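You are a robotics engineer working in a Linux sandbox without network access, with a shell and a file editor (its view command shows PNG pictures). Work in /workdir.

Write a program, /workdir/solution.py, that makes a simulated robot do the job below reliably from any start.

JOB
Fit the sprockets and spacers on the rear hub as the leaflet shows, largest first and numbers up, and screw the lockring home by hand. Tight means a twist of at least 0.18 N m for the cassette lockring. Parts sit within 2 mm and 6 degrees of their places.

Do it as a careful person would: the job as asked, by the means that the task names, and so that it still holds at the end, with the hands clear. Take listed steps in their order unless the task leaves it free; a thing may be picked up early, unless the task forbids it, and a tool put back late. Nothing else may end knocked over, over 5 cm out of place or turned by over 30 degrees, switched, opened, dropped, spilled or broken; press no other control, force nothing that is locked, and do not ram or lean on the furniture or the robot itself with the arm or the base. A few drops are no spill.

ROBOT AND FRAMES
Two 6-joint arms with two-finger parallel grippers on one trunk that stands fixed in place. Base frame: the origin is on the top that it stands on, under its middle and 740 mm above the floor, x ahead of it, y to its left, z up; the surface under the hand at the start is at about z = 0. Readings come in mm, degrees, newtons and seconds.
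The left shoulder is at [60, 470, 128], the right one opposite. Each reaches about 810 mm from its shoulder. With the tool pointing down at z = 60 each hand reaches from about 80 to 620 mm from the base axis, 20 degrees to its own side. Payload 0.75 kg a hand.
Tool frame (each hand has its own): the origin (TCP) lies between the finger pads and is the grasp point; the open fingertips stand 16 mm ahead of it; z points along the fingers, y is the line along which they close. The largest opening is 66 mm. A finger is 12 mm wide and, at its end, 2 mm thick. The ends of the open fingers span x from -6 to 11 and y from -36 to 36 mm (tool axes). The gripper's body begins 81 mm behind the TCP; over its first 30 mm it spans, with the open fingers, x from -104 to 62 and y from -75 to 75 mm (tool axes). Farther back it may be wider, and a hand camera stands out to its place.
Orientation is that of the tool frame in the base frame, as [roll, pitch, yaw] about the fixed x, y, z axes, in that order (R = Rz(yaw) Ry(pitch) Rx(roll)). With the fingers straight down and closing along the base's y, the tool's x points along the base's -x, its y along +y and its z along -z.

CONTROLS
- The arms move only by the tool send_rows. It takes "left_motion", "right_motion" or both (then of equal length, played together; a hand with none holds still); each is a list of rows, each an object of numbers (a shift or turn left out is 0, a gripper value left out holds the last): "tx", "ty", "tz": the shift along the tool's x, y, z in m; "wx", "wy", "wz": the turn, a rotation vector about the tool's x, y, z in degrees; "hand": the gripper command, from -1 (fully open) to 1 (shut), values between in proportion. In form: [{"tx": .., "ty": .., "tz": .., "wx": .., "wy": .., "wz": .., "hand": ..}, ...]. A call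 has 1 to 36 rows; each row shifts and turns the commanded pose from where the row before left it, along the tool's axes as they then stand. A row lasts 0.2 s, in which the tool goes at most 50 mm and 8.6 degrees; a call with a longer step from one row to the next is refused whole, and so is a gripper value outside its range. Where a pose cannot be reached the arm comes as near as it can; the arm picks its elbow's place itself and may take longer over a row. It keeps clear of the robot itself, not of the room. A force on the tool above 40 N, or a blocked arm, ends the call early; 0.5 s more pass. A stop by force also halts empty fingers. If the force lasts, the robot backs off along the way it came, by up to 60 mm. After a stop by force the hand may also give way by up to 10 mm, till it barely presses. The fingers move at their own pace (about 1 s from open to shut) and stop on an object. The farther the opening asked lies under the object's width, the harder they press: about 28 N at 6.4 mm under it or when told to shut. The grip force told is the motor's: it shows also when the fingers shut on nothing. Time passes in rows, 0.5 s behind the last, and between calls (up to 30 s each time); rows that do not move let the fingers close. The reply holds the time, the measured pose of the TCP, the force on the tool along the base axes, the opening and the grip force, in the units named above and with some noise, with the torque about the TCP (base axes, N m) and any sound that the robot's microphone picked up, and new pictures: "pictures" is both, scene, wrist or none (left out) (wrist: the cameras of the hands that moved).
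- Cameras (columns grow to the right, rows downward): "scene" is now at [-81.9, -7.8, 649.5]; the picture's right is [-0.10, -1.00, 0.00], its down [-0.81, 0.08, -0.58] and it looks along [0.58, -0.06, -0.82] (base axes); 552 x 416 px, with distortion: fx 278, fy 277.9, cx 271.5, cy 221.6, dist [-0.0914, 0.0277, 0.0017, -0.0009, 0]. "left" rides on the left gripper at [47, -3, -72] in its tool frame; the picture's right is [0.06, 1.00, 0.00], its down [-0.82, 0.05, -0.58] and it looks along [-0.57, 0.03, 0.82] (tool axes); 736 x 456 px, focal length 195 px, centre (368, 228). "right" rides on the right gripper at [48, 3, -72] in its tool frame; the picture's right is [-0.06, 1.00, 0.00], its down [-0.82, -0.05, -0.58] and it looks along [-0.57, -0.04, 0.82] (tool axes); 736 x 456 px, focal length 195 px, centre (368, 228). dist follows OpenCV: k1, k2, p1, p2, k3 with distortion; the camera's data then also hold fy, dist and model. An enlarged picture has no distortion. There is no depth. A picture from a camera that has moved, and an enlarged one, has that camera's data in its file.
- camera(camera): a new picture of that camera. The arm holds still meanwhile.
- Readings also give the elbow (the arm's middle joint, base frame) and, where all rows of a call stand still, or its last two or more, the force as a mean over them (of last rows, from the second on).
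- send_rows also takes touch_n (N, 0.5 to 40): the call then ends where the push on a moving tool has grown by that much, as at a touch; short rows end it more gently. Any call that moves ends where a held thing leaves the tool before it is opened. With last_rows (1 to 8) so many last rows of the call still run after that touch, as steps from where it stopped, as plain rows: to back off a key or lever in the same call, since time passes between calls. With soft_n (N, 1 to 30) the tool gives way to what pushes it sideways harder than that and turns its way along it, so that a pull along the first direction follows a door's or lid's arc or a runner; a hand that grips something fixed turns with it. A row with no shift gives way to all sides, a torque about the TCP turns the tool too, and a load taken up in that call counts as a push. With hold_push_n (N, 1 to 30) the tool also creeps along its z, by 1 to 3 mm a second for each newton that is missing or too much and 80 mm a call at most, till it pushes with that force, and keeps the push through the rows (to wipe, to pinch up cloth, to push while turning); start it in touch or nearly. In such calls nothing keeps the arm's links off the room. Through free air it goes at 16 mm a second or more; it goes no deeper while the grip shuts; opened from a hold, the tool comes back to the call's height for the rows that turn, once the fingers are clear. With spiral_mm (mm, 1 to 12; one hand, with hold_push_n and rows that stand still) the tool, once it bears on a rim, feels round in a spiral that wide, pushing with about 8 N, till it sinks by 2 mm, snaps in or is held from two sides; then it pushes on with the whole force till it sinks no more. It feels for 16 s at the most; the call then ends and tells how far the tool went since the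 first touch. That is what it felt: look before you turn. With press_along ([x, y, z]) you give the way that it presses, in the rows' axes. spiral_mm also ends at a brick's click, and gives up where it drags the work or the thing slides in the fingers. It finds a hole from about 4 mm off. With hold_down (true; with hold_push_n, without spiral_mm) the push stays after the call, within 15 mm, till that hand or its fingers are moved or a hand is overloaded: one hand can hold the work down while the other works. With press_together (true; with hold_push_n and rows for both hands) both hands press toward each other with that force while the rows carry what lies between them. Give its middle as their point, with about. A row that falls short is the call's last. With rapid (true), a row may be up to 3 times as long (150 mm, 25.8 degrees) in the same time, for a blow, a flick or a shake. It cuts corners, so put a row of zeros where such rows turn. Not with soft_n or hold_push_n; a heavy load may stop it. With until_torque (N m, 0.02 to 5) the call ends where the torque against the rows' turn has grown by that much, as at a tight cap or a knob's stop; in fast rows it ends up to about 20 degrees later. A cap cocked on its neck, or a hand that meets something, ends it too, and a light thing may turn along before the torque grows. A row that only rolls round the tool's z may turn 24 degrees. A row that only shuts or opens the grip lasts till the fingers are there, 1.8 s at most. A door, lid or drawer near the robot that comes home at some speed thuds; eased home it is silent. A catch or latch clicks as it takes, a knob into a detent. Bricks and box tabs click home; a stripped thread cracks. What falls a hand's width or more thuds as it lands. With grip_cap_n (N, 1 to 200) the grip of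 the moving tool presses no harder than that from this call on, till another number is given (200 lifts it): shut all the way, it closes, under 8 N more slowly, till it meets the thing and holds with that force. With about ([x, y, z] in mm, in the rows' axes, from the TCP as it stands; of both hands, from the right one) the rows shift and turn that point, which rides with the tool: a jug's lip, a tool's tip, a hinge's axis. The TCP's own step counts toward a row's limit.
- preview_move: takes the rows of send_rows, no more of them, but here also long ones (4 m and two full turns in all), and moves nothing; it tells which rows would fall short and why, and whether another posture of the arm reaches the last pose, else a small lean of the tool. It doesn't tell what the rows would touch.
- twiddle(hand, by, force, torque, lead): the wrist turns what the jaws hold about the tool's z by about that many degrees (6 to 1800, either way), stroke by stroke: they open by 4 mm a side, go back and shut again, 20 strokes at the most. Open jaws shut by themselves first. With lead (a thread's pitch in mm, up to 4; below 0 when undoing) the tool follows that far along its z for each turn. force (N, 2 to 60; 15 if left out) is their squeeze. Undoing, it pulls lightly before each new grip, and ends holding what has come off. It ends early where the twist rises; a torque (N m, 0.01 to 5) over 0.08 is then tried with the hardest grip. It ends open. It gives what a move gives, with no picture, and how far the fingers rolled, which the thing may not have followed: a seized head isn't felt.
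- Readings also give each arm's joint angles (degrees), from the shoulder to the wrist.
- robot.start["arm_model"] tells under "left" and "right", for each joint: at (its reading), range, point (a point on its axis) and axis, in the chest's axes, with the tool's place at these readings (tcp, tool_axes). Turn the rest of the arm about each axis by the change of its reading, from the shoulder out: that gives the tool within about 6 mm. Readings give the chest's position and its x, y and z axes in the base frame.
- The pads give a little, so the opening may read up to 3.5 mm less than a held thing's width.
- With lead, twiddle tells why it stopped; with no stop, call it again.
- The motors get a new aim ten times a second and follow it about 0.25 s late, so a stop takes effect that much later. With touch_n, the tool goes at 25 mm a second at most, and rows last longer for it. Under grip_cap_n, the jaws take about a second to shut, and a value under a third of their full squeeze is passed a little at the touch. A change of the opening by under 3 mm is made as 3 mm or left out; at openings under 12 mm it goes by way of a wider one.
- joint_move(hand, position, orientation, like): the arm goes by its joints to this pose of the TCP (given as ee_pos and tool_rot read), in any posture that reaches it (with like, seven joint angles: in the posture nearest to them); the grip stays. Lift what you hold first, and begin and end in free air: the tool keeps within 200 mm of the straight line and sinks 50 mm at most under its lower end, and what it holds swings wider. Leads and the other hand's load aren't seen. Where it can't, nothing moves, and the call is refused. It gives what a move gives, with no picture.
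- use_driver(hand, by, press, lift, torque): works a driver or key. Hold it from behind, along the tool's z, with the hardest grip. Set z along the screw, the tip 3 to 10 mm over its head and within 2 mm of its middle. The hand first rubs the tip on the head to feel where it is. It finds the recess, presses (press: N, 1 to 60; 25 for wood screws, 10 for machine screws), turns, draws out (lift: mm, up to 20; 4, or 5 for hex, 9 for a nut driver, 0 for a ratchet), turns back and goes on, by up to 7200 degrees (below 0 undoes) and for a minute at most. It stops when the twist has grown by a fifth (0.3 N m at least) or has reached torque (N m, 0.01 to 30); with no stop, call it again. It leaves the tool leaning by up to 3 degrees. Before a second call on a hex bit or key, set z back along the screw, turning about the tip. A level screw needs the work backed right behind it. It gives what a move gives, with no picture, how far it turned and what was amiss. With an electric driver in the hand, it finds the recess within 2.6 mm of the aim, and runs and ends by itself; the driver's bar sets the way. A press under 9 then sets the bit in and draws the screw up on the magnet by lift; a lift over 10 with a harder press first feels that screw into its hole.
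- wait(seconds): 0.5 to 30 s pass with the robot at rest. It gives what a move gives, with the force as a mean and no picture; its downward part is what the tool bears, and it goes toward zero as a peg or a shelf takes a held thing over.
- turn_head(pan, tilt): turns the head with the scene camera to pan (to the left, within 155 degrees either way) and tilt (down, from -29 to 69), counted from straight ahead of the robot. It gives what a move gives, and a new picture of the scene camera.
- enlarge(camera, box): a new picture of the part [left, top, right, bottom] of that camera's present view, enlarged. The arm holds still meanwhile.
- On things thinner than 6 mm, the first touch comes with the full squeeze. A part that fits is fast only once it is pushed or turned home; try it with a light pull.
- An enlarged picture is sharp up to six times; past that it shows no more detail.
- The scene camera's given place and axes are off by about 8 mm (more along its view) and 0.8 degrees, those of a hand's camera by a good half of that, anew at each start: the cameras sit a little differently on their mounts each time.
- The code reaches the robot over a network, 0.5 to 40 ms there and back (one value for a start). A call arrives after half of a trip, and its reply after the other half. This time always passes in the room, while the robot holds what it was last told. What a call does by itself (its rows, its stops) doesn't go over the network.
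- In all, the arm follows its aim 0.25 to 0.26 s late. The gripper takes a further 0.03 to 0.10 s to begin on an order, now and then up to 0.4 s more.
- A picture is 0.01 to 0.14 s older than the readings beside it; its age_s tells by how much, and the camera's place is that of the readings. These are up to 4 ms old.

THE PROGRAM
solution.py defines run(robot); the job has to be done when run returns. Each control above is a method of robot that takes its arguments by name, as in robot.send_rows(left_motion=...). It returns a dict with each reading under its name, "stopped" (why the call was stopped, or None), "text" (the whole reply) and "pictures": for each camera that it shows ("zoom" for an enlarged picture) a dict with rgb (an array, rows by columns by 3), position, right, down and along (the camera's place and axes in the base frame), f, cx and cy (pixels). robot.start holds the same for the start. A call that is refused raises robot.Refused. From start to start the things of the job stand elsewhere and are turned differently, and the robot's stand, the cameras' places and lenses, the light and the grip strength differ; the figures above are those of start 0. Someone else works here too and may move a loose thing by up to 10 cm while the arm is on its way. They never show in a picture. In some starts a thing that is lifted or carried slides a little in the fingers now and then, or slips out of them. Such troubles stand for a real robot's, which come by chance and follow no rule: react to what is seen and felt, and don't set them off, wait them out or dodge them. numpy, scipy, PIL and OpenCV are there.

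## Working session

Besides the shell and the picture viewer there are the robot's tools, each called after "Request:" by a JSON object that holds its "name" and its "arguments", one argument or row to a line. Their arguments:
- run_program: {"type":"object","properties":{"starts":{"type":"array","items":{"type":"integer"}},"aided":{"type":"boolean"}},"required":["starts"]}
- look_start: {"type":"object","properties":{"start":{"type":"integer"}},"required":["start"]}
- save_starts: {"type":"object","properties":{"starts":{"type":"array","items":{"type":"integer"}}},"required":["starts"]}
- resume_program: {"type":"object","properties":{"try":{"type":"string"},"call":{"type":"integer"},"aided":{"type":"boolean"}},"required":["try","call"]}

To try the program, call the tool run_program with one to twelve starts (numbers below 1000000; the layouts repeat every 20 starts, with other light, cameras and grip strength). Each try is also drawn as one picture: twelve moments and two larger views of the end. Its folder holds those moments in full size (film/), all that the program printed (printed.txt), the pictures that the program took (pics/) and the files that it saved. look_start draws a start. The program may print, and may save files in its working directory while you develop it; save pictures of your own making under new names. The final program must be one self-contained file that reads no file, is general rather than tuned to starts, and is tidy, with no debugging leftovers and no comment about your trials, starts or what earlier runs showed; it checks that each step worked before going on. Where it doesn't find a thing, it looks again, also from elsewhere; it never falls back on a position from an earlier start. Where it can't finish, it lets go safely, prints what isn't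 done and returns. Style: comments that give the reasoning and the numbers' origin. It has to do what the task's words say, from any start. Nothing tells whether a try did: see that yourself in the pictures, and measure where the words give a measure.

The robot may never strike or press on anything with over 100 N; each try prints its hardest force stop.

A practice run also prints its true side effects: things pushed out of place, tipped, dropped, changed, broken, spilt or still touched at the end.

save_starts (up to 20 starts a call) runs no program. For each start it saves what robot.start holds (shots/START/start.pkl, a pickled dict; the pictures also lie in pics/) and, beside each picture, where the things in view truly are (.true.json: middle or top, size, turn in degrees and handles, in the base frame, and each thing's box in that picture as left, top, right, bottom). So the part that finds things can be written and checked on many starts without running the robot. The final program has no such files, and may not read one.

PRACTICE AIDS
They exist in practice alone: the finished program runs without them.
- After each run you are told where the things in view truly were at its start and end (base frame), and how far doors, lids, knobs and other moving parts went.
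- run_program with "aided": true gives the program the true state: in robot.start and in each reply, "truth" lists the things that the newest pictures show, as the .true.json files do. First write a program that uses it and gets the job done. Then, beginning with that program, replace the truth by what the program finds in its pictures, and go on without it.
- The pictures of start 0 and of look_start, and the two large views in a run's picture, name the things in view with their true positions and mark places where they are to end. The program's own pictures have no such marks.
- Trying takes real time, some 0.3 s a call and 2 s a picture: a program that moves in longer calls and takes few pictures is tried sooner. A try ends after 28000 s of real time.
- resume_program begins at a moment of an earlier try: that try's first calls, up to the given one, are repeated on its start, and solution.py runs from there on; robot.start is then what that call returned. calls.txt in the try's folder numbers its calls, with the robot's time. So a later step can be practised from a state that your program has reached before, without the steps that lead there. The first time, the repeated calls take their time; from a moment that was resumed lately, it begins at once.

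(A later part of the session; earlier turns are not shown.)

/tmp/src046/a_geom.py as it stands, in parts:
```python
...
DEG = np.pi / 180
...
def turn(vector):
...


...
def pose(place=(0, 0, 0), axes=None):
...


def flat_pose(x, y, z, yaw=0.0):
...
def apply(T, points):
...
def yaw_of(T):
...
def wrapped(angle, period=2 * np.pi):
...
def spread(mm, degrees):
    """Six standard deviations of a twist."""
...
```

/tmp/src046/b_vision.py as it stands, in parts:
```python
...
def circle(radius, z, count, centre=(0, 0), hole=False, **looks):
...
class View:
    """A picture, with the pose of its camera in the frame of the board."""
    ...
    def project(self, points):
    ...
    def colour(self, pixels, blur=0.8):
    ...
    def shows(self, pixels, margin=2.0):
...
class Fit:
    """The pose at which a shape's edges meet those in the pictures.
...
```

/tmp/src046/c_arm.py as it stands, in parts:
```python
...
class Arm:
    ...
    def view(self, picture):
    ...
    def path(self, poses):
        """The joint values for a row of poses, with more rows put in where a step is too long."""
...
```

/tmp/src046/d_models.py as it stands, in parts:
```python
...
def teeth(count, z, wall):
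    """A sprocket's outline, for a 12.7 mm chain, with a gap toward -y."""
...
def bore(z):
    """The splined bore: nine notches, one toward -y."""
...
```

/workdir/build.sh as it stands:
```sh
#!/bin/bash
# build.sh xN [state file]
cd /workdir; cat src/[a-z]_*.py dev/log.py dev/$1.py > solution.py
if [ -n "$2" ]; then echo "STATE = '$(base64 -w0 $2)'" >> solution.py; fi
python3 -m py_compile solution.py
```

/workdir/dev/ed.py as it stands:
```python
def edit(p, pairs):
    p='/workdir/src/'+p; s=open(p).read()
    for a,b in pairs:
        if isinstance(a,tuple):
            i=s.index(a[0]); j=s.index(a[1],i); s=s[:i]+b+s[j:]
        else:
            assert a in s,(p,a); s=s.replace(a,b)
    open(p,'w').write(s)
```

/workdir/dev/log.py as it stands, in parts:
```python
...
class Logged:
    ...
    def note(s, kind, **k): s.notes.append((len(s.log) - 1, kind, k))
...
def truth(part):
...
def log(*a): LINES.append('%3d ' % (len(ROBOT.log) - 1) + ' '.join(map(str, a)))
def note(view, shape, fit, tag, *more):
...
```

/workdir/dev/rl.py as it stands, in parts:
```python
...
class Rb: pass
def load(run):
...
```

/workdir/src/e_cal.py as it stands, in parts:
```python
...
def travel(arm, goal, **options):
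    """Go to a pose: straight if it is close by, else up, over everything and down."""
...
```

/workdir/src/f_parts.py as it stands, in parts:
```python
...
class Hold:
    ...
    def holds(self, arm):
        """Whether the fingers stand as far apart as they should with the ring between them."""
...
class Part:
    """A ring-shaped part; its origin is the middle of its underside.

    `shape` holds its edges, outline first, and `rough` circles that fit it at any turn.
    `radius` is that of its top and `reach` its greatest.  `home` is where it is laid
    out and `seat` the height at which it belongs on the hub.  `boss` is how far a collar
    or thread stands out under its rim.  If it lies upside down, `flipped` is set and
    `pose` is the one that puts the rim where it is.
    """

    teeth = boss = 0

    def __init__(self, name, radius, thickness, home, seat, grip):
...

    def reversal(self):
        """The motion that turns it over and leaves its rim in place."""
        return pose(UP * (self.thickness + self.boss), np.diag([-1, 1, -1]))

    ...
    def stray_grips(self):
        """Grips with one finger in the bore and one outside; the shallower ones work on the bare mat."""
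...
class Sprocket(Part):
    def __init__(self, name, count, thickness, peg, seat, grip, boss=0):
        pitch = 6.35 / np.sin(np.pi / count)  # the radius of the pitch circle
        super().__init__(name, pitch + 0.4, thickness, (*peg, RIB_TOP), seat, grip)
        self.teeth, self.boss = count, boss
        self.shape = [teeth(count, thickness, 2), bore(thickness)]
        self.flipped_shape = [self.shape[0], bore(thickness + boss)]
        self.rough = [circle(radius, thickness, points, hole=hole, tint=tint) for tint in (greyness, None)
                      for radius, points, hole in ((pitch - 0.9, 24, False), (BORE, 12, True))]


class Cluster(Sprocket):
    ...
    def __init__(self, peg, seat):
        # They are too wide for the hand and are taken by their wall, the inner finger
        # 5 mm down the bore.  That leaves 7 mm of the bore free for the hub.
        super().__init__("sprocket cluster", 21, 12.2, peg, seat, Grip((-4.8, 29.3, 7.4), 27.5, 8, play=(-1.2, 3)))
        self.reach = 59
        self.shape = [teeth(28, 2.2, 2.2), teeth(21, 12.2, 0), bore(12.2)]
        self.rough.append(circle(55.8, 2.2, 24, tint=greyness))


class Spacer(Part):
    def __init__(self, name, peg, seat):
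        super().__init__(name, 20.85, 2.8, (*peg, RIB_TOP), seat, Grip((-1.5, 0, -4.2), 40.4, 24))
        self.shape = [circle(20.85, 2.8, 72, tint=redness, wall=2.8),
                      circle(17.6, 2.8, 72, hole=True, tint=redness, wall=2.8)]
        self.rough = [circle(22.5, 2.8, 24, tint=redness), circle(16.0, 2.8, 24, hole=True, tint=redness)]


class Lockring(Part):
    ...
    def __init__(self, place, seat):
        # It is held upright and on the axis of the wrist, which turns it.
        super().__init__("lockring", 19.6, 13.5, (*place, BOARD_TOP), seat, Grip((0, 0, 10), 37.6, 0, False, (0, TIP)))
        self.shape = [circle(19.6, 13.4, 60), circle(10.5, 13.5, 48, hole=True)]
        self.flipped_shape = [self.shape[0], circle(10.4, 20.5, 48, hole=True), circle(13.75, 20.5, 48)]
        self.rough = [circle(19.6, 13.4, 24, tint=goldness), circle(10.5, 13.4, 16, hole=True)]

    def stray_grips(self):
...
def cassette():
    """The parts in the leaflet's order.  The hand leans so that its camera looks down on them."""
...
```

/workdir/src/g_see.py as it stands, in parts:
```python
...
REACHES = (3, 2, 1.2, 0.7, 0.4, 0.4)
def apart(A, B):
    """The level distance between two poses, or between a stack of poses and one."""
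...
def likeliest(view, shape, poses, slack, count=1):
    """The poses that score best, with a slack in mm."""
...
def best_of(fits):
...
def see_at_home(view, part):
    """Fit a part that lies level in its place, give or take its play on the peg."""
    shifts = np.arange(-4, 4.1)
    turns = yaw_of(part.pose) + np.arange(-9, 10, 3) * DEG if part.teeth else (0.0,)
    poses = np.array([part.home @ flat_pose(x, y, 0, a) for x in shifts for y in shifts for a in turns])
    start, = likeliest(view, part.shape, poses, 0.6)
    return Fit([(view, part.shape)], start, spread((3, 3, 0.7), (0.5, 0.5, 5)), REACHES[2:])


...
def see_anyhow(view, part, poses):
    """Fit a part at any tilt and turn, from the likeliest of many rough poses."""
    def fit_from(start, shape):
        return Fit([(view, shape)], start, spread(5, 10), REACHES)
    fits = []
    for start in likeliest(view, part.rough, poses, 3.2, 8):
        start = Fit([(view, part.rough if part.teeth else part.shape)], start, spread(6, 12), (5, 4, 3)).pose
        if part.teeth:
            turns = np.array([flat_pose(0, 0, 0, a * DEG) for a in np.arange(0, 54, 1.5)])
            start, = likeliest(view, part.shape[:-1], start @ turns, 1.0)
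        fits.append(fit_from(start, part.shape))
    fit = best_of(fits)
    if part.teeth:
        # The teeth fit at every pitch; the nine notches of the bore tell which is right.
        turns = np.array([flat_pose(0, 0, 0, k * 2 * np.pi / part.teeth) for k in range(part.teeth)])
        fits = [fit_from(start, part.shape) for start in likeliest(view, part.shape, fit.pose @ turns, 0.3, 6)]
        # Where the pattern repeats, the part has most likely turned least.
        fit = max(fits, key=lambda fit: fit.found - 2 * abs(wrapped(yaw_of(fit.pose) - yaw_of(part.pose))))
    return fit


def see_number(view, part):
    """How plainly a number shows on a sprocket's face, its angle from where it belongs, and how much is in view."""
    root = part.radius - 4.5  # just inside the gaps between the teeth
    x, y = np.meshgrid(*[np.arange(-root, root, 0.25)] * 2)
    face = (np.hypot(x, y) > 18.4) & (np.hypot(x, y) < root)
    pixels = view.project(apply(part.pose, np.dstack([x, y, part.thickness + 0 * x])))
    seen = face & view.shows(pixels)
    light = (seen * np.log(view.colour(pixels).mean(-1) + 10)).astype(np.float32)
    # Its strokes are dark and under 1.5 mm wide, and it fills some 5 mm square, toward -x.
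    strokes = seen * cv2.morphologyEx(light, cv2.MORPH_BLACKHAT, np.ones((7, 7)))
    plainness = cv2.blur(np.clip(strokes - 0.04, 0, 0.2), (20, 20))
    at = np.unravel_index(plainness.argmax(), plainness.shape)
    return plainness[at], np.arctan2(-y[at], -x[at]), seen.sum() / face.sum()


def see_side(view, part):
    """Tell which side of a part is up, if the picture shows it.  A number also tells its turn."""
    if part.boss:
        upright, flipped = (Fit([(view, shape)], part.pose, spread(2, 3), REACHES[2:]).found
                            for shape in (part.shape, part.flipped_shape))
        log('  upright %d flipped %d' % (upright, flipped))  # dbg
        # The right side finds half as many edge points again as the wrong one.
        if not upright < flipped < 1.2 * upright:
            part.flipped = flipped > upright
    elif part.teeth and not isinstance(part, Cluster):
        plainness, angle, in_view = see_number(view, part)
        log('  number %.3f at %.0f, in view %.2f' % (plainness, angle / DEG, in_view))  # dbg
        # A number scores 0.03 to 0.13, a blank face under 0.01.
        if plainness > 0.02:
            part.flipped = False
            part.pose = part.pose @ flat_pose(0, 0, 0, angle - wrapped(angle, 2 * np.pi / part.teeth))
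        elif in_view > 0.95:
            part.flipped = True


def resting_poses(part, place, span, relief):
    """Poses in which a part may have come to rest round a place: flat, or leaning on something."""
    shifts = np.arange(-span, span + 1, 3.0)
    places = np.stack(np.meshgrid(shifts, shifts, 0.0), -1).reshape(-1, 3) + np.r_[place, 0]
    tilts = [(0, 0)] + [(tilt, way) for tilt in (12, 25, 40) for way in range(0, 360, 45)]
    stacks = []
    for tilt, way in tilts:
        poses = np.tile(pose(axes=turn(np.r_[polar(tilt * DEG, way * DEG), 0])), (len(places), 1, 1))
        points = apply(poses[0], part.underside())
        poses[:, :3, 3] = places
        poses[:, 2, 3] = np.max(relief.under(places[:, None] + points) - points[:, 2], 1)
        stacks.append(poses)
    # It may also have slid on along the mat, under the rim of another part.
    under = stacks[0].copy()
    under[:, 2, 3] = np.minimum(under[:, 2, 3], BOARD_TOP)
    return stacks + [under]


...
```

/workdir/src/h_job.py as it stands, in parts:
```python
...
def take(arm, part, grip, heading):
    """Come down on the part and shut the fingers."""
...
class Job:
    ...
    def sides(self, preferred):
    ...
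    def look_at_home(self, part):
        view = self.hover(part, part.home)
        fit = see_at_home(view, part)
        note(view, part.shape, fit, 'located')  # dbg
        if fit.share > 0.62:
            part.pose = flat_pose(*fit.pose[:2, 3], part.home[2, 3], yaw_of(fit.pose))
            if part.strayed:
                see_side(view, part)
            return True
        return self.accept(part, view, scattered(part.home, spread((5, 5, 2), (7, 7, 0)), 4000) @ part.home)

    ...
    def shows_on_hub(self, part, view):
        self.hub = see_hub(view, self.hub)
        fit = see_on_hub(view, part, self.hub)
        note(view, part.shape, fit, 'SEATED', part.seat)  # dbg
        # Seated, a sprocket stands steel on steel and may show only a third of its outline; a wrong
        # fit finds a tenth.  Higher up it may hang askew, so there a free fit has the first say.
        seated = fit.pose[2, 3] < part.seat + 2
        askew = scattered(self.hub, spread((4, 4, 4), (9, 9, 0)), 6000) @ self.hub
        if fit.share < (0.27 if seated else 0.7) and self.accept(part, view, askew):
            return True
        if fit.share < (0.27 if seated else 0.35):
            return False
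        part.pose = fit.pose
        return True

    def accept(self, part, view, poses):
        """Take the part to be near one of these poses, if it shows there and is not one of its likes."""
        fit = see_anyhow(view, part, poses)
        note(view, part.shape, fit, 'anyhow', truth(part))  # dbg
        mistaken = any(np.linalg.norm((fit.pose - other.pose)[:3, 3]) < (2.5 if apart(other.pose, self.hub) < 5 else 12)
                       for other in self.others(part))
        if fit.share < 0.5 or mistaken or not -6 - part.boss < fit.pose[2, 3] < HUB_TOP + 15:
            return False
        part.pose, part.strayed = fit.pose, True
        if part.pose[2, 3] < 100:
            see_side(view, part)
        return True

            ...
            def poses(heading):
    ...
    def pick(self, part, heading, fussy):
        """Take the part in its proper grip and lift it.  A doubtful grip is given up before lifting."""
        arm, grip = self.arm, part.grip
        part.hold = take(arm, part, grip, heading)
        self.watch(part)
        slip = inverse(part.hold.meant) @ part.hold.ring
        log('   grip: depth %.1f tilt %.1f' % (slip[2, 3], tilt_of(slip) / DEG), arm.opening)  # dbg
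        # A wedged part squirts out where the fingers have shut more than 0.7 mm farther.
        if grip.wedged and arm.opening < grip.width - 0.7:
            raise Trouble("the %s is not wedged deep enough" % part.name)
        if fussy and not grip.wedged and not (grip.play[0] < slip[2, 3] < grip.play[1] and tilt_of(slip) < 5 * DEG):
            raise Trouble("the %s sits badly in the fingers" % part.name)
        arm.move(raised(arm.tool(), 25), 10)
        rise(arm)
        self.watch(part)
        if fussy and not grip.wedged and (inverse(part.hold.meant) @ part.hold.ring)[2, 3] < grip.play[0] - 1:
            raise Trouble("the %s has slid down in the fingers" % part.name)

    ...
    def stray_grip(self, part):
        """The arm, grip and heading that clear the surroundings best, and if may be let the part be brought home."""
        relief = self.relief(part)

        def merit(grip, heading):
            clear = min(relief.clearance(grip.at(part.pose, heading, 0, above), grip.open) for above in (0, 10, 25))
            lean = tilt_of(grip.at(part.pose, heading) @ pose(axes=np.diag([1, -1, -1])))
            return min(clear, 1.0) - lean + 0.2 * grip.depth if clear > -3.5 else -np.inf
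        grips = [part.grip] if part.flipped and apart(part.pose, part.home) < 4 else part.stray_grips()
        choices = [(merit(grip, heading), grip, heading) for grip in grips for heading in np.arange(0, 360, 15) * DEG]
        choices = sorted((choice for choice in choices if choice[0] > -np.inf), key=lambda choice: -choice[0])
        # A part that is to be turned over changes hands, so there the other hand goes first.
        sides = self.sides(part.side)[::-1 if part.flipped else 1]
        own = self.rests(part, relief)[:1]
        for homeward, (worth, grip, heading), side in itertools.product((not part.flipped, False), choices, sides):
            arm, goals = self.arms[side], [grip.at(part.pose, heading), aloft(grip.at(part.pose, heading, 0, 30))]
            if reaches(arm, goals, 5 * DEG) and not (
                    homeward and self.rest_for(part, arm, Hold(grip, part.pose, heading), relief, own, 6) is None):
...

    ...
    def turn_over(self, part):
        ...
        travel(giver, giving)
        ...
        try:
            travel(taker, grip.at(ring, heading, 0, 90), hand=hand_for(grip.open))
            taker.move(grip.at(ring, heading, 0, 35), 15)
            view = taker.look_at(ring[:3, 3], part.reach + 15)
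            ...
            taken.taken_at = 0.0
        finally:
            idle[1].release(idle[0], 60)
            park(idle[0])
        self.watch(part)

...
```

```bash
cd /workdir && for d in runs/053*; do echo $d; sed -n '/STATE/,$p' $d/lines.txt | cut -c1-170 | grep -v "station\|press \| held  \|located\|grip: \|meeting" | head -120; done
```

```text
runs/053_start0
 90 STATE
 90 ==  15-tooth sprocket
111  offered  [-38.82 -17.86 298.24 | -89.9 0.1 0.3] sh 0.72 [-0.65 -0.32 -2.05  0.29  0.23  0.09] [  41.95   -2.14  113.82  105.72   45.31 -143.13]
111   number 0.000 at 45, in view 0.80
117   passed 14.3 [-3.4  3.5 -0.2] [ 7.8  5.5 -0.3]
128   put back [-20.00 100.00 30.00 | 0.0 0.0 142.3] [-0.41 -0.74 4.98 | 0.1 0.1 0.2]
134 LAID [-19.16 99.90 34.98 | -0.1 0.0 142.5] TRUE (-18 99 31 y142 t180)
138  anyhow   [-18.50 98.40 30.36 | -0.3 0.5 142.2] sh 0.99 TRUE (-18 99 31 y142 t180)
138   number 0.000 at 45, in view 1.00
138 FOUND [-18.50 98.40 30.36 | -0.3 0.5 142.2] True TRUE (-18 99 31 y142 t180)
138   stray grip left [-3.81 23.87 15.07 | 0.0 177.0 180.0] heading 330 merit 1.2 False
141  anyhow   [-16.00 89.86 39.31 | -12.5 -21.8 -158.8] sh 0.03 TRUE (-30 187 31 y141 t180)
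141 TROUBLE the 15-tooth sprocket is not where it seemed to be TRUE (-30 187 31 y141 t180)
145  anyhow   [-30.27 87.84 55.54 | -22.7 10.4 -165.7] sh 0.05 TRUE (-30 187 31 y141 t180)
146  anyhow   [-38.26 84.72 63.88 | 41.6 -39.5 169.0] sh 0.10 TRUE (-30 187 31 y141 t180)
148    change [-34. 188.] 182
148    change [-22. 143.] 54
148    change [-55. 230.] 52
148    change [ -4. 224.] 46
152  anyhow   [-29.89 187.34 30.25 | -0.4 0.3 141.4] sh 0.99 TRUE (-30 187 31 y141 t180)
152   number 0.000 at 45, in view 1.00
152 FOUND [-29.89 187.34 30.25 | -0.4 0.3 141.4] True TRUE (-30 187 31 y141 t180)
152   stray grip left [-3.81 -23.87 15.07 | 0.0 177.0 180.0] heading 45 merit 1.2 False
155  anyhow   [-30.41 187.18 30.28 | -0.2 -0.2 141.5] sh 0.82 TRUE (-30 187 31 y141 t180)
155   number 0.000 at 45, in view 0.79
158    not settled [ 0.97 -0.04  1.7 ] [-0.3  2.7 10.5]
159   taken 14.3 [ 0.3  0.5 14.3] [0.31 0.30 -1.57 | -0.2 -0.0 0.0]
160 TROUBLE the left arm was stopped: stopped in row 6 (left hand): the held thing left the tool; the commanded pose is now the measured one TRUE (-31 187 31 y143 t180)
167  anyhow   [-31.04 186.64 29.93 | -0.3 0.5 142.8] sh 0.99 TRUE (-31 187 31 y143 t180)
167   number 0.000 at 45, in view 1.00
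167 FOUND [-31.04 186.64 29.93 | -0.3 0.5 142.8] True TRUE (-31 187 31 y143 t180)
167   stray grip left [-3.81 -23.87 15.07 | 0.0 177.0 180.0] heading 30 merit 1.2 False
170  anyhow   [-31.35 186.98 30.32 | -0.4 0.1 142.8] sh 0.71 TRUE (-31 187 31 y143 t180)
170   number 0.000 at 45, in view 0.79
173    not settled [ 1.57 -1.17  1.69] [ 0.1 -1.1  9.3]
174   taken 14.0 [-0.8  2.2  8.1] [1.29 1.14 -1.53 | -0.0 0.2 0.0]
184  offered  [-37.95 -15.14 300.30 | 90.1 0.1 0.3] sh 0.92 [ 0.98  1.64 -0.59  0.21 -0.13  0.24] [ 42.14  -2.82 114.78 108.19  51.81 -92.04]
184   number 0.108 at -0, in view 0.78
197   passed 15.1 [-0.5 -1.9  1.2] [-3.8  3.4  0.2]
210   put back [-65.00 -115.00 52.00 | 0.0 0.0 0.0] [0.14 0.22 3.71 | 0.3 -0.1 0.1]
216   number 0.122 at -0, in view 1.00
216 FOUND [-65.74 -115.39 48.00 | 0.0 0.0 -0.1] False TRUE (-66 -115 49 y0 t0)
219 RECOVERED TRUE (-66 -115 49 y0 t0)
219 ==  collared sprocket
239  offered  [-38.69 -16.07 298.17 | -90.2 -3.9 3.1] sh 0.37 [-0.89 -0.78 -1.26  0.09 -0.82  0.27] [  42.54   -3.87  116.42  108.17   43.56 -147.2 ]
239   upright 50 flipped 76
244   passed 6.4 [-4.2  4.1  0.6] [ 6.1  4.3 -0.9]
254   put back [-100.00 -60.00 30.00 | 0.0 0.0 -64.9] [-0.06 -0.00 1.22 | 0.1 0.1 0.1]
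259 LAID [-99.99 -59.94 31.22 | 0.1 -0.1 -64.8] TRUE (-100 -61 33 y-68 t180)
264  anyhow   [-100.77 -60.98 25.84 | -0.3 0.2 -68.1] sh 0.49 TRUE (-100 -61 33 y-68 t180)
265  anyhow   [-101.30 -61.32 30.76 | -4.6 7.3 -68.0] sh 0.44 TRUE (-100 -61 33 y-68 t180)
268    change [-106.  -58.] 88
268    change [-133.  -85.] 16
268    change [-94. -22.] 14
268    change [-142.  -46.] 12
273  anyhow   [-100.76 -61.08 25.96 | -0.0 -0.0 -68.1] sh 0.50 TRUE (-100 -61 33 y-68 t180)
273   upright 86 flipped 139
273 FOUND [-100.76 -61.08 25.96 | -0.0 -0.0 -68.1] True TRUE (-100 -61 33 y-68 t180)
273   stray grip right [2.78 -19.87 16.41 | 0.0 177.0 0.0] heading 75 merit -1.1 False
277  anyhow   [-100.05 -61.24 29.79 | -0.0 -0.6 -68.3] sh 0.50 TRUE (-100 -61 33 y-68 t180)
277   upright 69 flipped 47
280   taken 6.4 [1.  2.2 8. ] [-0.53 3.24 -0.83 | 0.0 -0.2 -0.2]
288   put back [-65.00 -210.00 52.00 | 0.0 0.0 0.0] [-0.25 0.02 0.40 | 0.0 0.1 -0.1]
294  anyhow   [-64.59 -210.60 44.63 | 0.1 -0.1 0.2] sh 0.59 TRUE (-65 -210 51 y0 t180)
294   upright 104 flipped 109
294 FOUND [-64.59 -210.60 44.63 | 0.1 -0.1 0.2] False TRUE (-65 -210 51 y0 t180)
297 RECOVERED TRUE (-65 -210 51 y0 t180)
297 ==  lockring
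318  offered  [-39.54 -16.65 302.12 | 94.7 11.4 67.2] sh 0.52 [ 0.22  1.3   0.78  8.78 -1.62  0.01] [ 34.95  10.99 107.91 110.85  77.92  -9.52]
318   upright 56 flipped 65
323   passed 37.8 [-2.8 -1.3  0.8] [-0.1 -0.3  1.2]
334   put back [-82.00 0.00 30.00 | 0.0 0.0 -90.8] [0.20 2.32 -1.76 | 0.4 -0.7 -0.1]
339 LAID [-81.48 2.27 28.24 | 0.3 -0.7 -90.9] TRUE (-82 2 37 y268 t180)
342  anyhow   [-82.11 2.13 23.15 | -0.1 -0.5 3.4] sh 0.61 TRUE (-82 2 37 y268 t180)
342   upright 68 flipped 116
342 FOUND [-82.11 2.13 23.15 | -0.1 -0.5 3.4] True TRUE (-82 2 37 y268 t180)
345 GAVE UP the lockring lies where the hand cannot take it TRUE (-82 2 37 y268 t180)
345 ==  13-tooth sprocket
367  offered  [-39.75 -18.13 298.69 | -90.4 -0.8 0.6] sh 0.59 [-0.02  0.77 -0.82 -0.1  -0.29  0.23] [  42.75   -2.27  113.36  105.55   44.14 -142.93]
367   number 0.000 at 45, in view 0.78
374   passed 10.1 [-1.7  2.6  0.6] [-2.9 -2.1 -1.5]
385   put back [40.00 100.00 30.00 | 0.0 0.0 172.6] [-1.15 0.82 5.04 | 0.2 0.0 0.1]
391 LAID [40.40 98.65 35.04 | -0.2 0.1 172.7] TRUE (41 99 31 y173 t180)
395  anyhow   [40.53 98.29 30.95 | -0.2 0.4 172.6] sh 0.98 TRUE (41 99 31 y173 t180)
395   number 0.000 at 45, in view 1.00
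395 FOUND [40.53 98.29 30.95 | -0.2 0.4 172.6] True TRUE (41 99 31 y173 t180)
395   stray grip left [-0.05 -21.87 14.78 | 0.0 162.0 0.0] heading 270 merit 1.2 False
398  anyhow   [40.24 98.67 31.02 | 0.0 -0.4 172.7] sh 0.82 TRUE (41 99 31 y173 t180)
398   number 0.000 at 45, in view 0.99
400    not settled [0.72 0.49 3.84] [ 1.6  1.1 11.6]
401   taken 9.2 [-0.6  1.9  8.9] [-1.93 -1.23 -3.56 | -0.1 -0.4 0.3]
402 TROUBLE the left arm was stopped: stopped in row 5 (left hand): the held thing left the tool; the commanded pose is now the measured one TRUE (44 104 31 y191 t180)
409  anyhow   [43.70 102.89 30.73 | -0.3 0.4 -168.8] sh 0.98 TRUE (44 104 31 y191 t180)
409   number 0.000 at 45, in view 1.00
409 FOUND [43.70 102.89 30.73 | -0.3 0.4 -168.8] True TRUE (44 104 31 y191 t180)
409   stray grip left [-3.81 -21.87 13.07 | 0.0 177.0 180.0] heading 225 merit 1.2 False
413  anyhow   [43.49 102.95 31.00 | -0.0 -0.5 -168.8] sh 0.78 TRUE (44 104 31 y191 t180)
413   number 0.000 at 45, in view 0.80
415    not settled [-0.09 -1.32  3.52] [ 0.3 -0.2 12. ]
416   taken 10.9 [ 0.5 -2.7 10.7] [1.30 -1.59 -3.48 | 0.2 -0.1 0.2]
427  offered  [-39.23 -14.96 299.54 | 89.8 -0.0 -0.2] sh 0.90 [ 0.15 -2.22 -1.44 -0.08 -0.2  -0.19] [ 38.62   4.6  112.62 116.54  58.02  49.22]
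427   number 0.080 at -1, in view 0.78
430   passed 10.6 [-4.4 -3.1  0.1] [ 0.1 -1.8  2.8]
441   put back [0.00 -120.00 30.00 | 0.0 0.0 -98.2] [-1.49 0.82 4.55 | 0.2 0.4 -0.1]
449  anyhow   [0.48 -118.19 30.11 | 0.1 0.2 -98.2] sh 0.98 TRUE (1 -118 31 y262 t0)
449   number 0.083 at -1, in view 1.00
449 FOUND [0.48 -118.19 30.11 | 0.1 0.2 -98.2] False TRUE (1 -118 31 y262 t0)
449   stray grip right [-3.81 -21.87 15.07 | 0.0 177.0 180.0] heading 330 merit 1.2 True
453  anyhow   [1.05 -118.69 30.25 | 0.1 -0.1 -98.3] sh 0.78 TRUE (1 -118 31 y262 t0)
453   number 0.078 at -0, in view 0.79
459    not settled [-0.05  1.11  2.3 ] [ 1.8  2.5 12.6]
460   taken 10.1 [-2.1 -2.2 10.4] [0.27 -0.11 -2.22 | 0.5 0.3 0.1]
471   put back [55.00 -110.00 52.00 | 0.0 0.0 0.0] [0.46 0.32 1.21 | -0.2 0.1 -0.1]
478   number 0.106 at -1, in view 1.00
478 FOUND [56.04 -109.84 48.00 | 0.0 0.0 0.9] False TRUE (56 -109 49 y1 t0)
481 RECOVERED TRUE (56 -109 49 y1 t0)
481 ==  17-tooth sprocket
509  offered  [-36.43 -16.78 302.09 | -90.3 -1.8 2.0] sh 0.67 [-1.05 -0.7  -1.31  0.19 -0.45  0.17] [ 45.52  -5.53 117.65 113.72  41.93 150.27]
509   number 0.000 at 45, in view 0.81
513   passed 19.0 [-2.5  5.2  0.2] [5.9 5.4 0.9]
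runs/053_start3
 90 STATE
 90 ==  15-tooth sprocket
113  offered  [76.78 -28.43 298.17 | -89.5 -18.1 10.2] sh 0.28 [  2.87   0.26  -4.3   -0.96 -11.4   -2.15] [ 45.07  -1.15 113.53 109.57  45.37 152.73]
118 TROUBLE the other hand does not see the 15-tooth sprocket TRUE (72 -23 306 y-30 t90)
127   put back [-65.00 -115.00 52.00 | 0.0 0.0 0.0] [1.50 1.38 -3.86 | -0.1 -0.5 0.5]
133 FOUND [-64.82 -113.18 48.00 | 0.0 0.0 0.5] False TRUE (-65 -113 49 y1 t0)
136 RECOVERED TRUE (-65 -113 49 y1 t0)
136 ==  collared sprocket
158  offered  [72.73 -22.95 295.93 | -82.5 -0.8 1.6] sh 0.24 [-0.01  0.1  -0.08  8.31 -0.02  0.31] [ 44.9   -1.52 115.6  111.58  46.   149.65]
163 TROUBLE the other hand does not see the collared sprocket TRUE (72 -19 301 y53 t90)
172   put back [-65.00 -210.00 52.00 | 0.0 0.0 0.0] [1.79 0.67 -3.82 | -0.2 -0.5 0.4]
178 FOUND [-64.13 -208.47 48.00 | 0.0 0.0 0.8] False TRUE (-64 -209 51 y1 t0)
181 RECOVERED TRUE (-64 -209 51 y1 t0)
181 ==  lockring
204  offered  [73.01 -23.11 299.64 | 91.1 4.3 32.7] sh 0.46 [-0.76 -0.02 -0.68  2.77  1.66 -0.  ] [ 39.73  -2.05 117.29 112.92  51.43 -28.6 ]
204   upright 58 flipped 58
207   passed 37.7 [-2.6 -3.1  0.1] [ 6.5 -5.  -1.5]
218   put back [-82.00 0.00 30.00 | 0.0 0.0 -5.3] [-0.07 0.51 -6.06 | 0.3 0.1 -0.2]
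224 LAID [-81.74 0.45 23.94 | 0.3 -0.1 -5.5] TRUE (-82 0 37 y-4 t180)
227  anyhow   [-81.76 0.56 23.14 | 0.6 0.2 -1.8] sh 0.69 TRUE (-82 0 37 y-4 t180)
227   upright 75 flipped 117
227 FOUND [-81.76 0.56 23.14 | 0.6 0.2 -1.8] True TRUE (-82 0 37 y-4 t180)
230 GAVE UP the lockring lies where the hand cannot take it TRUE (-82 0 37 y-4 t180)
230 ==  13-tooth sprocket
252  offered  [70.98 -24.31 300.73 | -90.8 0.4 -0.0] sh 0.65 [-1.89 -1.01 -0.18 -0.47  0.38 -0.1 ] [ 45.51  -1.44 113.71 109.36  44.65 152.51]
252   number 0.000 at 45, in view 0.80
255   passed 11.0 [-3.6  5.4  0.4] [3.7 3.5 0.9]
265   put back [80.00 100.00 30.00 | 0.0 0.0 -158.0] [-0.86 -0.02 4.97 | 0.1 0.3 -0.1]
271 LAID [80.34 99.21 34.97 | -0.3 -0.1 -158.1] TRUE (80 99 31 y202 t180)
276  anyhow   [79.66 98.35 31.31 | -0.5 -0.1 -158.1] sh 0.98 TRUE (80 99 31 y202 t180)
276   number 0.000 at 45, in view 1.00
276 FOUND [79.66 98.35 31.31 | -0.5 -0.1 -158.1] True TRUE (80 99 31 y202 t180)
276   stray grip left [2.78 -21.87 13.41 | 0.0 177.0 0.0] heading 90 merit 1.6 False
279  anyhow   [80.06 98.91 31.49 | -0.0 -0.4 -158.1] sh 0.79 TRUE (80 99 31 y202 t180)
279   number 0.000 at 45, in view 0.78
281    not settled [ 0.55 -0.62  3.45] [-0.1  0.9 10.1]
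282   taken 11.0 [ 1.1 -0.8 12.9] [2.13 1.24 -3.84 | 0.3 0.1 0.5]
294  offered  [73.15 -23.09 298.94 | 90.0 -0.0 -0.2] sh 0.86 [ 0.52 -2.25 -0.06 -0.12 -0.38 -0.65] [ 41.96   0.47 118.95 117.76  52.14 145.62]
294   number 0.000 at 45, in view 0.78
297   passed 11.0 [-2.1 -3.   0.7] [ 4.3 -3.3 -0.2]
309   put back [55.00 -110.00 52.00 | 0.0 0.0 0.0] [0.01 0.06 3.18 | 0.2 -0.1 0.1]
315   number 0.095 at -1, in view 1.00
315 FOUND [54.57 -110.48 48.00 | 0.0 0.0 0.3] False TRUE (55 -110 49 y0 t0)
318 RECOVERED TRUE (55 -110 49 y0 t0)
318 ==  17-tooth sprocket
343  offered  [71.08 -24.34 301.42 | -89.4 -0.3 0.1] sh 0.73 [-1.81 -4.35 -1.54  0.2   0.02 -0.37] [ 45.25  -2.09 113.24 107.4   44.12 154.34]
343   number 0.000 at 45, in view 0.81
347   passed 18.8 [-3.   4.3 -0.5] [6.6 6.6 0. ]
358   put back [40.00 100.00 30.00 | 0.0 0.0 -127.9] [-1.67 0.67 4.88 | 0.3 0.4 -0.1]
364 LAID [40.91 98.45 34.88 | -0.5 -0.2 -127.9] TRUE (40 98 31 y232 t180)
369  anyhow   [40.19 97.20 30.97 | -0.4 -0.2 -128.0] sh 0.99 TRUE (40 98 31 y232 t180)
369   number 0.000 at 45, in view 1.00
369 FOUND [40.19 97.20 30.97 | -0.4 -0.2 -128.0] True TRUE (40 98 31 y232 t180)
369   stray grip left [-0.05 25.88 14.78 | 0.0 162.0 0.0] heading 255 merit 1.2 False
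373  anyhow   [40.84 97.50 31.08 | -0.0 -0.4 -127.9] sh 0.80 TRUE (40 98 31 y232 t180)
373   number 0.001 at -55, in view 0.94
375    not settled [ 0.5  -0.66  4.1 ] [-2.2  2.7 11. ]
376   taken 16.5 [-1.3  2.4 11.2] [-1.97 1.10 -3.75 | -0.4 -0.3 -0.4]
389  offered  [73.53 -24.24 296.19 | 90.0 -1.6 26.6] sh 0.91 [-1.08 -5.47  0.02  0.56 -0.37 -0.78] [ 42.28   0.01 119.86 118.37  50.49 143.79]
389   number 0.096 at -1, in view 0.79
392   passed 18.3 [-3.9 -4.6  2.4] [-0.5  0.6  1.1]
405   put back [60.00 -215.00 52.00 | 0.0 0.0 0.0] [-0.29 0.51 3.99 | -0.0 -0.2 -0.0]
411   number 0.103 at -1, in view 1.00
411 FOUND [59.97 -215.43 48.00 | 0.0 0.0 -0.2] False TRUE (60 -215 49 y0 t0)
414 RECOVERED TRUE (60 -215 49 y0 t0)
414 DONE
```

```bash
cd /workdir && cat > /tmp/e5.py <<'EOF'
exec(open('/workdir/dev/ed.py').read())
edit('g_see.py', [
(("def see_number(", "def resting_poses("), '''def see_number(view, part, T):
    """How plainly a number shows on a sprocket's face, its angle from where it belongs, and how much is in view."""
    root = part.radius - 4.5  # just inside the gaps between the teeth
    x, y = np.meshgrid(*[np.arange(-root, root, 0.25)] * 2)
    face = (np.hypot(x, y) > 18.4) & (np.hypot(x, y) < root)
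    pixels = view.project(apply(T, np.dstack([x, y, part.thickness + 0 * x])))
    seen = face & view.shows(pixels)
    light = (seen * np.log(view.colour(pixels).mean(-1) + 10)).astype(np.float32)
    # Its strokes are dark and under 1.5 mm wide, and it fills some 5 mm square, toward -x.
    strokes = seen * cv2.morphologyEx(light, cv2.MORPH_BLACKHAT, np.ones((7, 7)))
    plainness = cv2.blur(np.clip(strokes - 0.04, 0, 0.2), (20, 20))
    at = np.unravel_index(plainness.argmax(), plainness.shape)
    return plainness[at], np.arctan2(-y[at], -x[at]), seen.sum() / face.sum()


def see_side(view, part, fit):
    """The fit, bettered, and whether the part lies upside down; as before, if the picture does not tell."""
    if part.boss:
        starts = [fit.pose @ flat_pose(0, 0, z) for z in (0, -part.boss, part.boss)]
        upright, flipped = (best_of(Fit([(view, shape)], start, spread(3, 4), REACHES[2:]) for start in starts)
                            for shape in part.sides)
        log('  upright %d flipped %d' % (upright.found, flipped.found))  # dbg
        # The right side finds half as many edge points again as the wrong one.
        if flipped.found > 1.2 * upright.found:
            return flipped, True
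        if upright.found > 1.2 * flipped.found:
            return upright, False
    elif part.teeth and not isinstance(part, Cluster):
        plainness, angle, in_view = see_number(view, part, fit.pose)
        log('  number %.3f at %.0f, in view %.2f' % (plainness, angle / DEG, in_view))  # dbg
        # A number scores 0.04 to 0.13, a blank face under 0.01.  It also tells which tooth is which.
        if plainness > 0.02:
            fit.pose = fit.pose @ flat_pose(0, 0, 0, angle - wrapped(angle, 2 * np.pi / part.teeth))
            return fit, False
        if in_view > 0.95:
            return fit, True
    return fit, part.flipped


'''),
])
edit('f_parts.py', [
("    `shape` holds its edges, outline first, and `rough` circles that fit it at any turn.\n",
 "    `sides` holds the edges of its top and of its underside, outline first, and `rough` circles that fit it at any turn.\n"),
("    def reversal(self):", """    @property
    def shape(self):
        return self.sides[-1 if self.flipped else 0]

    def reversal(self):"""),
("        self.shape = [teeth(count, thickness, 2), bore(thickness)]\n        self.flipped_shape = [self.shape[0], bore(thickness + boss)]\n",
 "        self.sides = [[teeth(count, thickness, 2), bore(z)] for z in (thickness, thickness + boss)]\n"),
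("self.shape = [teeth(28, 2.2, 2.2), teeth(21, 12.2, 0), bore(12.2)]", "self.sides = [[teeth(28, 2.2, 2.2), teeth(21, 12.2, 0), bore(12.2)]]"),
("""        self.shape = [circle(20.85, 2.8, 72, tint=redness, wall=2.8),
                      circle(17.6, 2.8, 72, hole=True, tint=redness, wall=2.8)]""",
"""        self.sides = [[circle(20.85, 2.8, 72, tint=redness, wall=2.8),
                       circle(17.6, 2.8, 72, hole=True, tint=redness, wall=2.8)]]"""),
("""        self.shape = [circle(19.6, 13.4, 60), circle(10.5, 13.5, 48, hole=True)]
        self.flipped_shape = [self.shape[0], circle(10.4, 20.5, 48, hole=True), circle(13.75, 20.5, 48)]
""", """        self.sides = [[circle(19.6, 13.4, 60), circle(10.5, 13.5, 48, hole=True)],
                      [circle(19.6, 13.4, 60), circle(10.4, 20.5, 48, hole=True), circle(13.75, 20.5, 48)]]
"""),
])
edit('h_job.py', [
("""        if fit.share > 0.62:
            part.pose = flat_pose(*fit.pose[:2, 3], part.home[2, 3], yaw_of(fit.pose))
            if part.strayed:
                see_side(view, part)
            return True
""", """        if fit.share > 0.62 and not part.strayed:
            part.pose = flat_pose(*fit.pose[:2, 3], part.home[2, 3], yaw_of(fit.pose))
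            return True
"""),
("""        note(view, part.shape, fit, 'anyhow', truth(part))  # dbg
""", """        flipped = part.flipped
        if fit.share > 0.35 and fit.pose[2, 3] < 100:
            fit, flipped = see_side(view, part, fit)
        note(view, part.shape, fit, 'anyhow', flipped, truth(part))  # dbg
"""),
("""        part.pose, part.strayed = fit.pose, True
        if part.pose[2, 3] < 100:
            see_side(view, part)
""", """        part.pose, part.flipped = fit.pose, flipped
"""),
("""            part.pose = fit.pose
            see_side(view, part)
            taken = take(taker, part, grip, heading)
            log('  passed', taker.opening, taker.force, giver.force)  # dbg
            part.flipped = not taken.holds(taker)
            if part.flipped:
""", """            part.pose = see_side(view, part, fit)[0].pose
            taken = take(taker, part, grip, heading)
            log('  passed', taker.opening, taker.force, giver.force)  # dbg
            if not taken.holds(taker):
"""),
("""        try:
            travel(taker,""", """        try:
            part.flipped = False
            travel(taker,"""),
("""        finally:
            idle[1]""", """        finally:
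            part.flipped = self.arm is giver
            idle[1]"""),
("grips = [part.grip] if part.flipped and apart(part.pose, part.home) < 4 else part.stray_grips()",
 "grips = part.stray_grips() + [part.grip] * bool(part.flipped and apart(part.pose, part.home) < 4)"),
("""        part.hold = take(arm, part, grip, heading)
        log('  taken'""", """        part.hold, part.strayed = take(arm, part, grip, heading), True
        log('  taken'"""),
])
EOF
python3 /tmp/e5.py; grep -n "strayed" src/*.py; sed -n '/def look_at_home/,/def look_on_hub/p' src/h_job.py
```

```text
src/f_parts.py:82:        self.hold, self.strayed, self.flipped = None, False, False
src/h_job.py:127:        if fit.share > 0.62 and not part.strayed:
src/h_job.py:420:        """Bring a part that has strayed back to its place, where it can be taken in the proper grip."""
src/h_job.py:432:        part.hold, part.strayed = take(arm, part, grip, heading), True
    def look_at_home(self, part):
        view = self.hover(part, part.home)
        fit = see_at_home(view, part)
        note(view, part.shape, fit, 'located')  # dbg
        if fit.share > 0.62 and not part.strayed:
            part.pose = flat_pose(*fit.pose[:2, 3], part.home[2, 3], yaw_of(fit.pose))
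            return True
        return self.accept(part, view, scattered(part.home, spread((5, 5, 2), (7, 7, 0)), 4000) @ part.home)

    def look_on_hub(self, part):
```

```bash
cd /workdir && cat > /tmp/e6.py <<'EOF'
exec(open('/workdir/dev/ed.py').read())
edit('h_job.py', [
("""        if fit.share > 0.62 and not part.strayed:
            part.pose = flat_pose(*fit.pose[:2, 3], part.home[2, 3], yaw_of(fit.pose))
""", """        if fit.share > 0.62:
            if part.strayed:
                fit, part.flipped = see_side(view, part, fit)
            part.pose = flat_pose(*fit.pose[:2, 3], part.home[2, 3] - part.boss * part.flipped, yaw_of(fit.pose))
"""),
])
EOF
python3 /tmp/e6.py; cat > /tmp/t.py <<'EOF'
exec(open('/workdir/dev/rl.py').read())
import os
P=cassette(); out=[]
log=lambda *a: out.append(a[0])
for d in sorted(sum([glob.glob(f'/workdir/runs/{r}*') for r in ('038','046','052','053')],[])):
    L,N,rb=load(os.path.basename(d))
    for i,k,n in N:
        if k=='fit' and 'shape' in n and n['tag'] in('located','anyhow') and n['share']>0.35 and n['pose'][2,3]<100:
            for j in (7,8):
                p=P[j]
                if len(p.shape)==len(n['shape']) and p.shape[0].points.shape==n['shape'][0][0].shape and 'zoom' in (L[i][2].get('pictures') or {}):
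                    v=View(L[i][2]['pictures']['zoom'],n['cam'])
                    f=Rb(); f.pose=n['pose']; f.share=n['share']; p.flipped=None
                    g,fl=see_side(v,p,f)
                    a,b=[int(x) for x in out[-1].split()[1::2]]
                    if fl is not False or a<1.4*b: print(j,os.path.basename(d),i,n['tag'],'z %.1f -> %.1f'%(n['pose'][2,3],g.pose[2,3]),'%.2f %.2f'%(f.share,g.share),a,b,fl)
EOF
python3 /tmp/t.py | sort -s -k1,1
```

```text
7 046_start23 274 located z 48.2 -> 48.5 0.81 0.85 145 104 False
7 053_start0 264 anyhow z 25.8 -> 26.3 0.49 0.81 82 138 True
7 053_start0 265 anyhow z 30.8 -> 26.6 0.44 0.78 79 134 True
7 053_start0 273 anyhow z 26.0 -> 26.4 0.50 0.81 86 139 True
7 053_start0 277 anyhow z 29.8 -> 26.4 0.50 0.52 72 89 True
7 053_start0 294 anyhow z 44.6 -> 44.6 0.59 0.59 105 112 None
8 038_start41 345 anyhow z 29.0 -> 28.8 0.80 0.78 84 65 False
8 038_start41 353 anyhow z 29.7 -> 29.7 0.61 0.61 66 52 False
8 038_start46 356 anyhow z 29.7 -> 29.7 0.62 0.62 63 55 None
8 046_start23 393 anyhow z 30.3 -> 30.5 0.70 0.63 68 51 False
8 046_start26 325 anyhow z 30.4 -> 30.4 0.63 0.63 65 55 None
8 046_start33 267 located z 30.5 -> 31.3 0.53 0.56 61 49 False
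8 046_start33 267 anyhow z 31.4 -> 31.4 0.61 0.62 67 48 False
8 046_start35 269 anyhow z 30.0 -> 30.0 0.75 0.75 72 64 None
8 046_start35 272 anyhow z 28.2 -> 28.2 0.53 0.53 57 53 None
8 046_start35 297 anyhow z 26.1 -> 23.8 0.68 0.65 73 102 True
8 046_start35 305 anyhow z 28.6 -> 28.6 0.52 0.52 55 49 None
8 046_start36 494 anyhow z 30.5 -> 23.6 0.76 0.69 64 107 True
8 046_start36 497 anyhow z 29.9 -> 29.9 0.57 0.57 59 51 None
8 052_start2 125 located z 30.2 -> 30.0 0.68 0.70 76 59 False
8 052_start2 165 located z 29.6 -> 28.0 0.36 0.33 36 52 True
8 052_start2 165 anyhow z 23.4 -> 23.2 0.64 0.75 68 117 True
8 053_start0 342 located z 30.6 -> 22.8 0.39 0.72 63 112 True
8 053_start0 342 anyhow z 23.2 -> 22.9 0.61 0.73 65 114 True
8 053_start3 227 anyhow z 23.1 -> 22.7 0.69 0.73 75 114 True
```

```bash
cd /workdir && grep -n "^29[0-9] \|^30[01] " runs/046_start35/lines.txt | cut -c1-170; grep "^49[0-9] " runs/046_start36/lines.txt | cut -c1-170; python3 dev/show.py 046_start35 297,301 480; cp /tmp/a.png /tmp/b1.png; python3 dev/show.py 046_start36 494,497 480;  cp /tmp/a.png /tmp/b2.png; python3 dev/show.py 053_start0 294,277 480; python3 -c "
import cv2,numpy as np
cv2.imwrite('/tmp/a.png',np.vstack([cv2.imread(f) for f in ('/tmp/b1.png','/tmp/b2.png','/tmp/a.png')]))"
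```

```text
190:290 --  lockring TRUE (-89 -61 37 y-1 t0)
191:293    change [-85. -61.] 129
192:293    change [-115.  -79.] 55
193:293    change [-97. -28.] 44
194:293    change [-85. -97.] 37
195:297  anyhow   [-88.51 -62.04 26.13 | -7.4 1.0 6.4] sh 0.68 TRUE (-89 -61 37 y-1 t0)
196:297   stray grip left [-3.81 0.00 24.07 | 0.0 177.0 180.0] heading 75 merit 0.9
197:301  anyhow   [-88.66 -60.27 29.80 | 0.3 0.1 6.3] sh 0.87 TRUE (-89 -61 37 y-1 t0)
198:301   stray grip left [-3.81 0.00 24.07 | 0.0 177.0 180.0] heading 330 merit 1.0
494  anyhow   [-100.00 -55.34 30.50 | -2.7 1.5 -8.1] sh 0.76 TRUE (-100 -55 37 y-2 t0)
494   stray grip left [2.78 0.00 24.41 | 0.0 177.0 0.0] heading 60 merit 1.0
497  anyhow   [-99.07 -53.82 29.89 | 1.6 -1.4 -8.3] sh 0.57 TRUE (-100 -55 37 y-2 t0)
```

View /tmp/a.png

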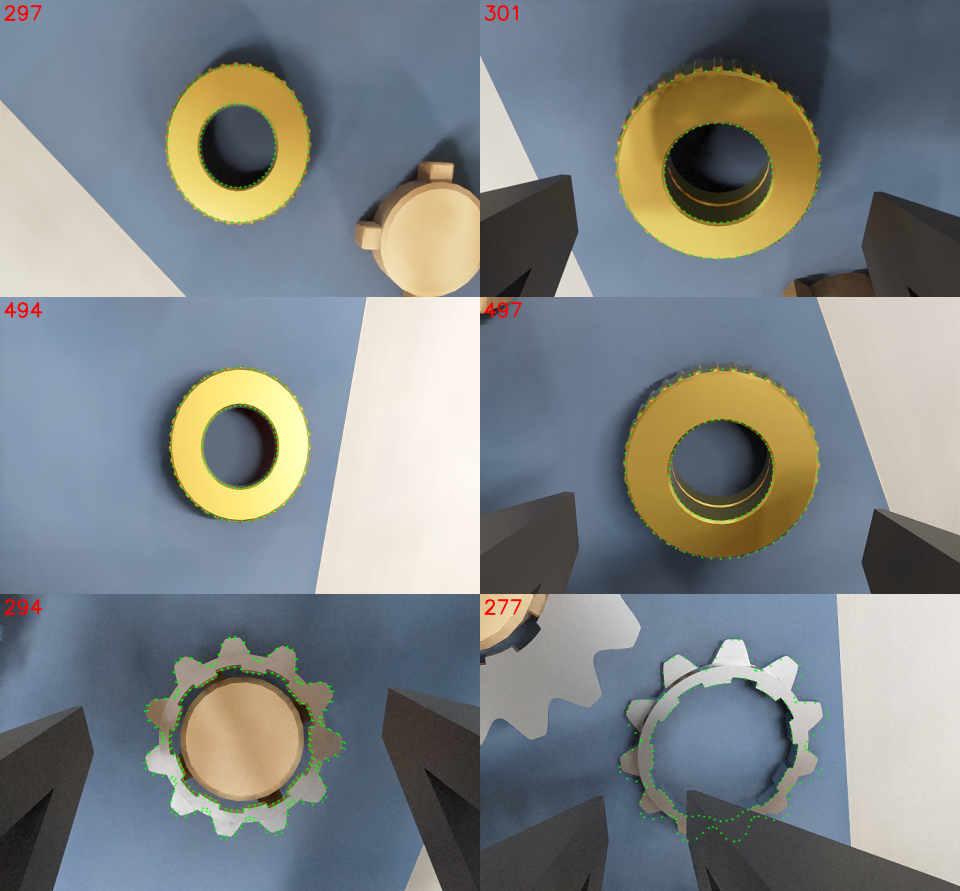

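```bash
cd /workdir && cat > /tmp/e7.py <<'EOF'
exec(open('/workdir/dev/ed.py').read())
edit('f_parts.py', [
("[circle(19.6, 13.4, 60), circle(10.4, 20.5, 48, hole=True), circle(13.75, 20.5, 48)]]", "[circle(19.6, 13.4, 24), circle(10.4, 20.5, 36, hole=True), circle(13.75, 20.5, 72)]]"),
])
edit('g_see.py', [
("""        if flipped.found > 1.2 * upright.found:
            return flipped, True
        if upright.found > 1.2 * flipped.found:
            return upright, False
    elif part.teeth""", """        return (flipped, True) if flipped.found > 1.2 * upright.found else (upright, False)
    if part.teeth"""),
("        # The right side finds half as many edge points again as the wrong one.\n", "        # Upside down, the underside's edges find half as many points again as the top's.\n"),
('''    """Fit a part at any tilt and turn, from the likeliest of many rough poses."""
''', '''    """Fit a part at any tilt and turn, from the likeliest of many rough poses."""
    top = part.sides[0]

'''),
])
import re
s=open('/workdir/src/g_see.py').read()
i=s.index('    top = part.sides[0]'); j=s.index('def see_number')
s=s[:i]+s[i:j].replace('part.shape','top')+s[j:]
open('/workdir/src/g_see.py','w').write(s)
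EOF
python3 /tmp/e7.py; python3 /tmp/t.py | sort -s -k1,1
```

```text
7 046_start23 274 located z 48.2 -> 48.5 0.81 0.85 145 104 False
7 053_start0 264 anyhow z 25.8 -> 26.3 0.49 0.81 82 138 True
7 053_start0 265 anyhow z 30.8 -> 26.6 0.44 0.78 79 134 True
7 053_start0 273 anyhow z 26.0 -> 26.4 0.50 0.81 86 139 True
7 053_start0 277 anyhow z 29.8 -> 26.4 0.50 0.52 72 89 True
7 053_start0 294 anyhow z 44.6 -> 44.6 0.59 0.61 105 112 False
8 046_start35 297 anyhow z 26.1 -> 25.8 0.68 0.68 73 55 False
8 046_start36 494 anyhow z 30.5 -> 23.7 0.76 0.59 64 60 False
8 052_start2 165 located z 29.6 -> 27.8 0.36 0.39 36 51 True
8 052_start2 165 anyhow z 23.4 -> 23.4 0.64 0.78 68 103 True
8 053_start0 342 located z 30.6 -> 22.9 0.39 0.73 63 97 True
8 053_start0 342 anyhow z 23.2 -> 22.9 0.61 0.70 65 93 True
8 053_start3 227 anyhow z 23.1 -> 22.6 0.69 0.85 75 112 True
```

```bash
cd /workdir && cat > /tmp/e8.py <<'EOF'
exec(open('/workdir/dev/ed.py').read())
edit('g_see.py', [
("""        upright, flipped = (best_of(Fit([(view, shape)], start, spread(3, 4), REACHES[2:]) for start in starts)
                            for shape in part.sides)
""", """        tops, undersides = ([Fit([(view, shape)], start, spread(3, 4), REACHES[2:]) for start in starts]
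                            for shape in part.sides)
        upright, flipped = best_of([fit] + tops), best_of(undersides)
"""),
("""    start, = likeliest(view, part.shape, poses, 0.6)
    return Fit([(view, part.shape)], start""", """    start, = likeliest(view, part.sides[0], poses, 0.6)
    return Fit([(view, part.sides[0])], start"""),
('"""The fit, bettered, and whether the part lies upside down; as before, if the picture does not tell."""',
 '"""From a fit of the part\'s top: a better fit, and whether it lies upside down (as before, if that does not show)."""'),
])
EOF
python3 /tmp/e8.py; sed -i 's/f.share=n\[.share.\];/f.share=n["share"]; f.found=0;/' /tmp/t.py; rm -rf /tmp/src054; cp -r src /tmp/src054; ./build.sh none
```

```text
(no output)
```

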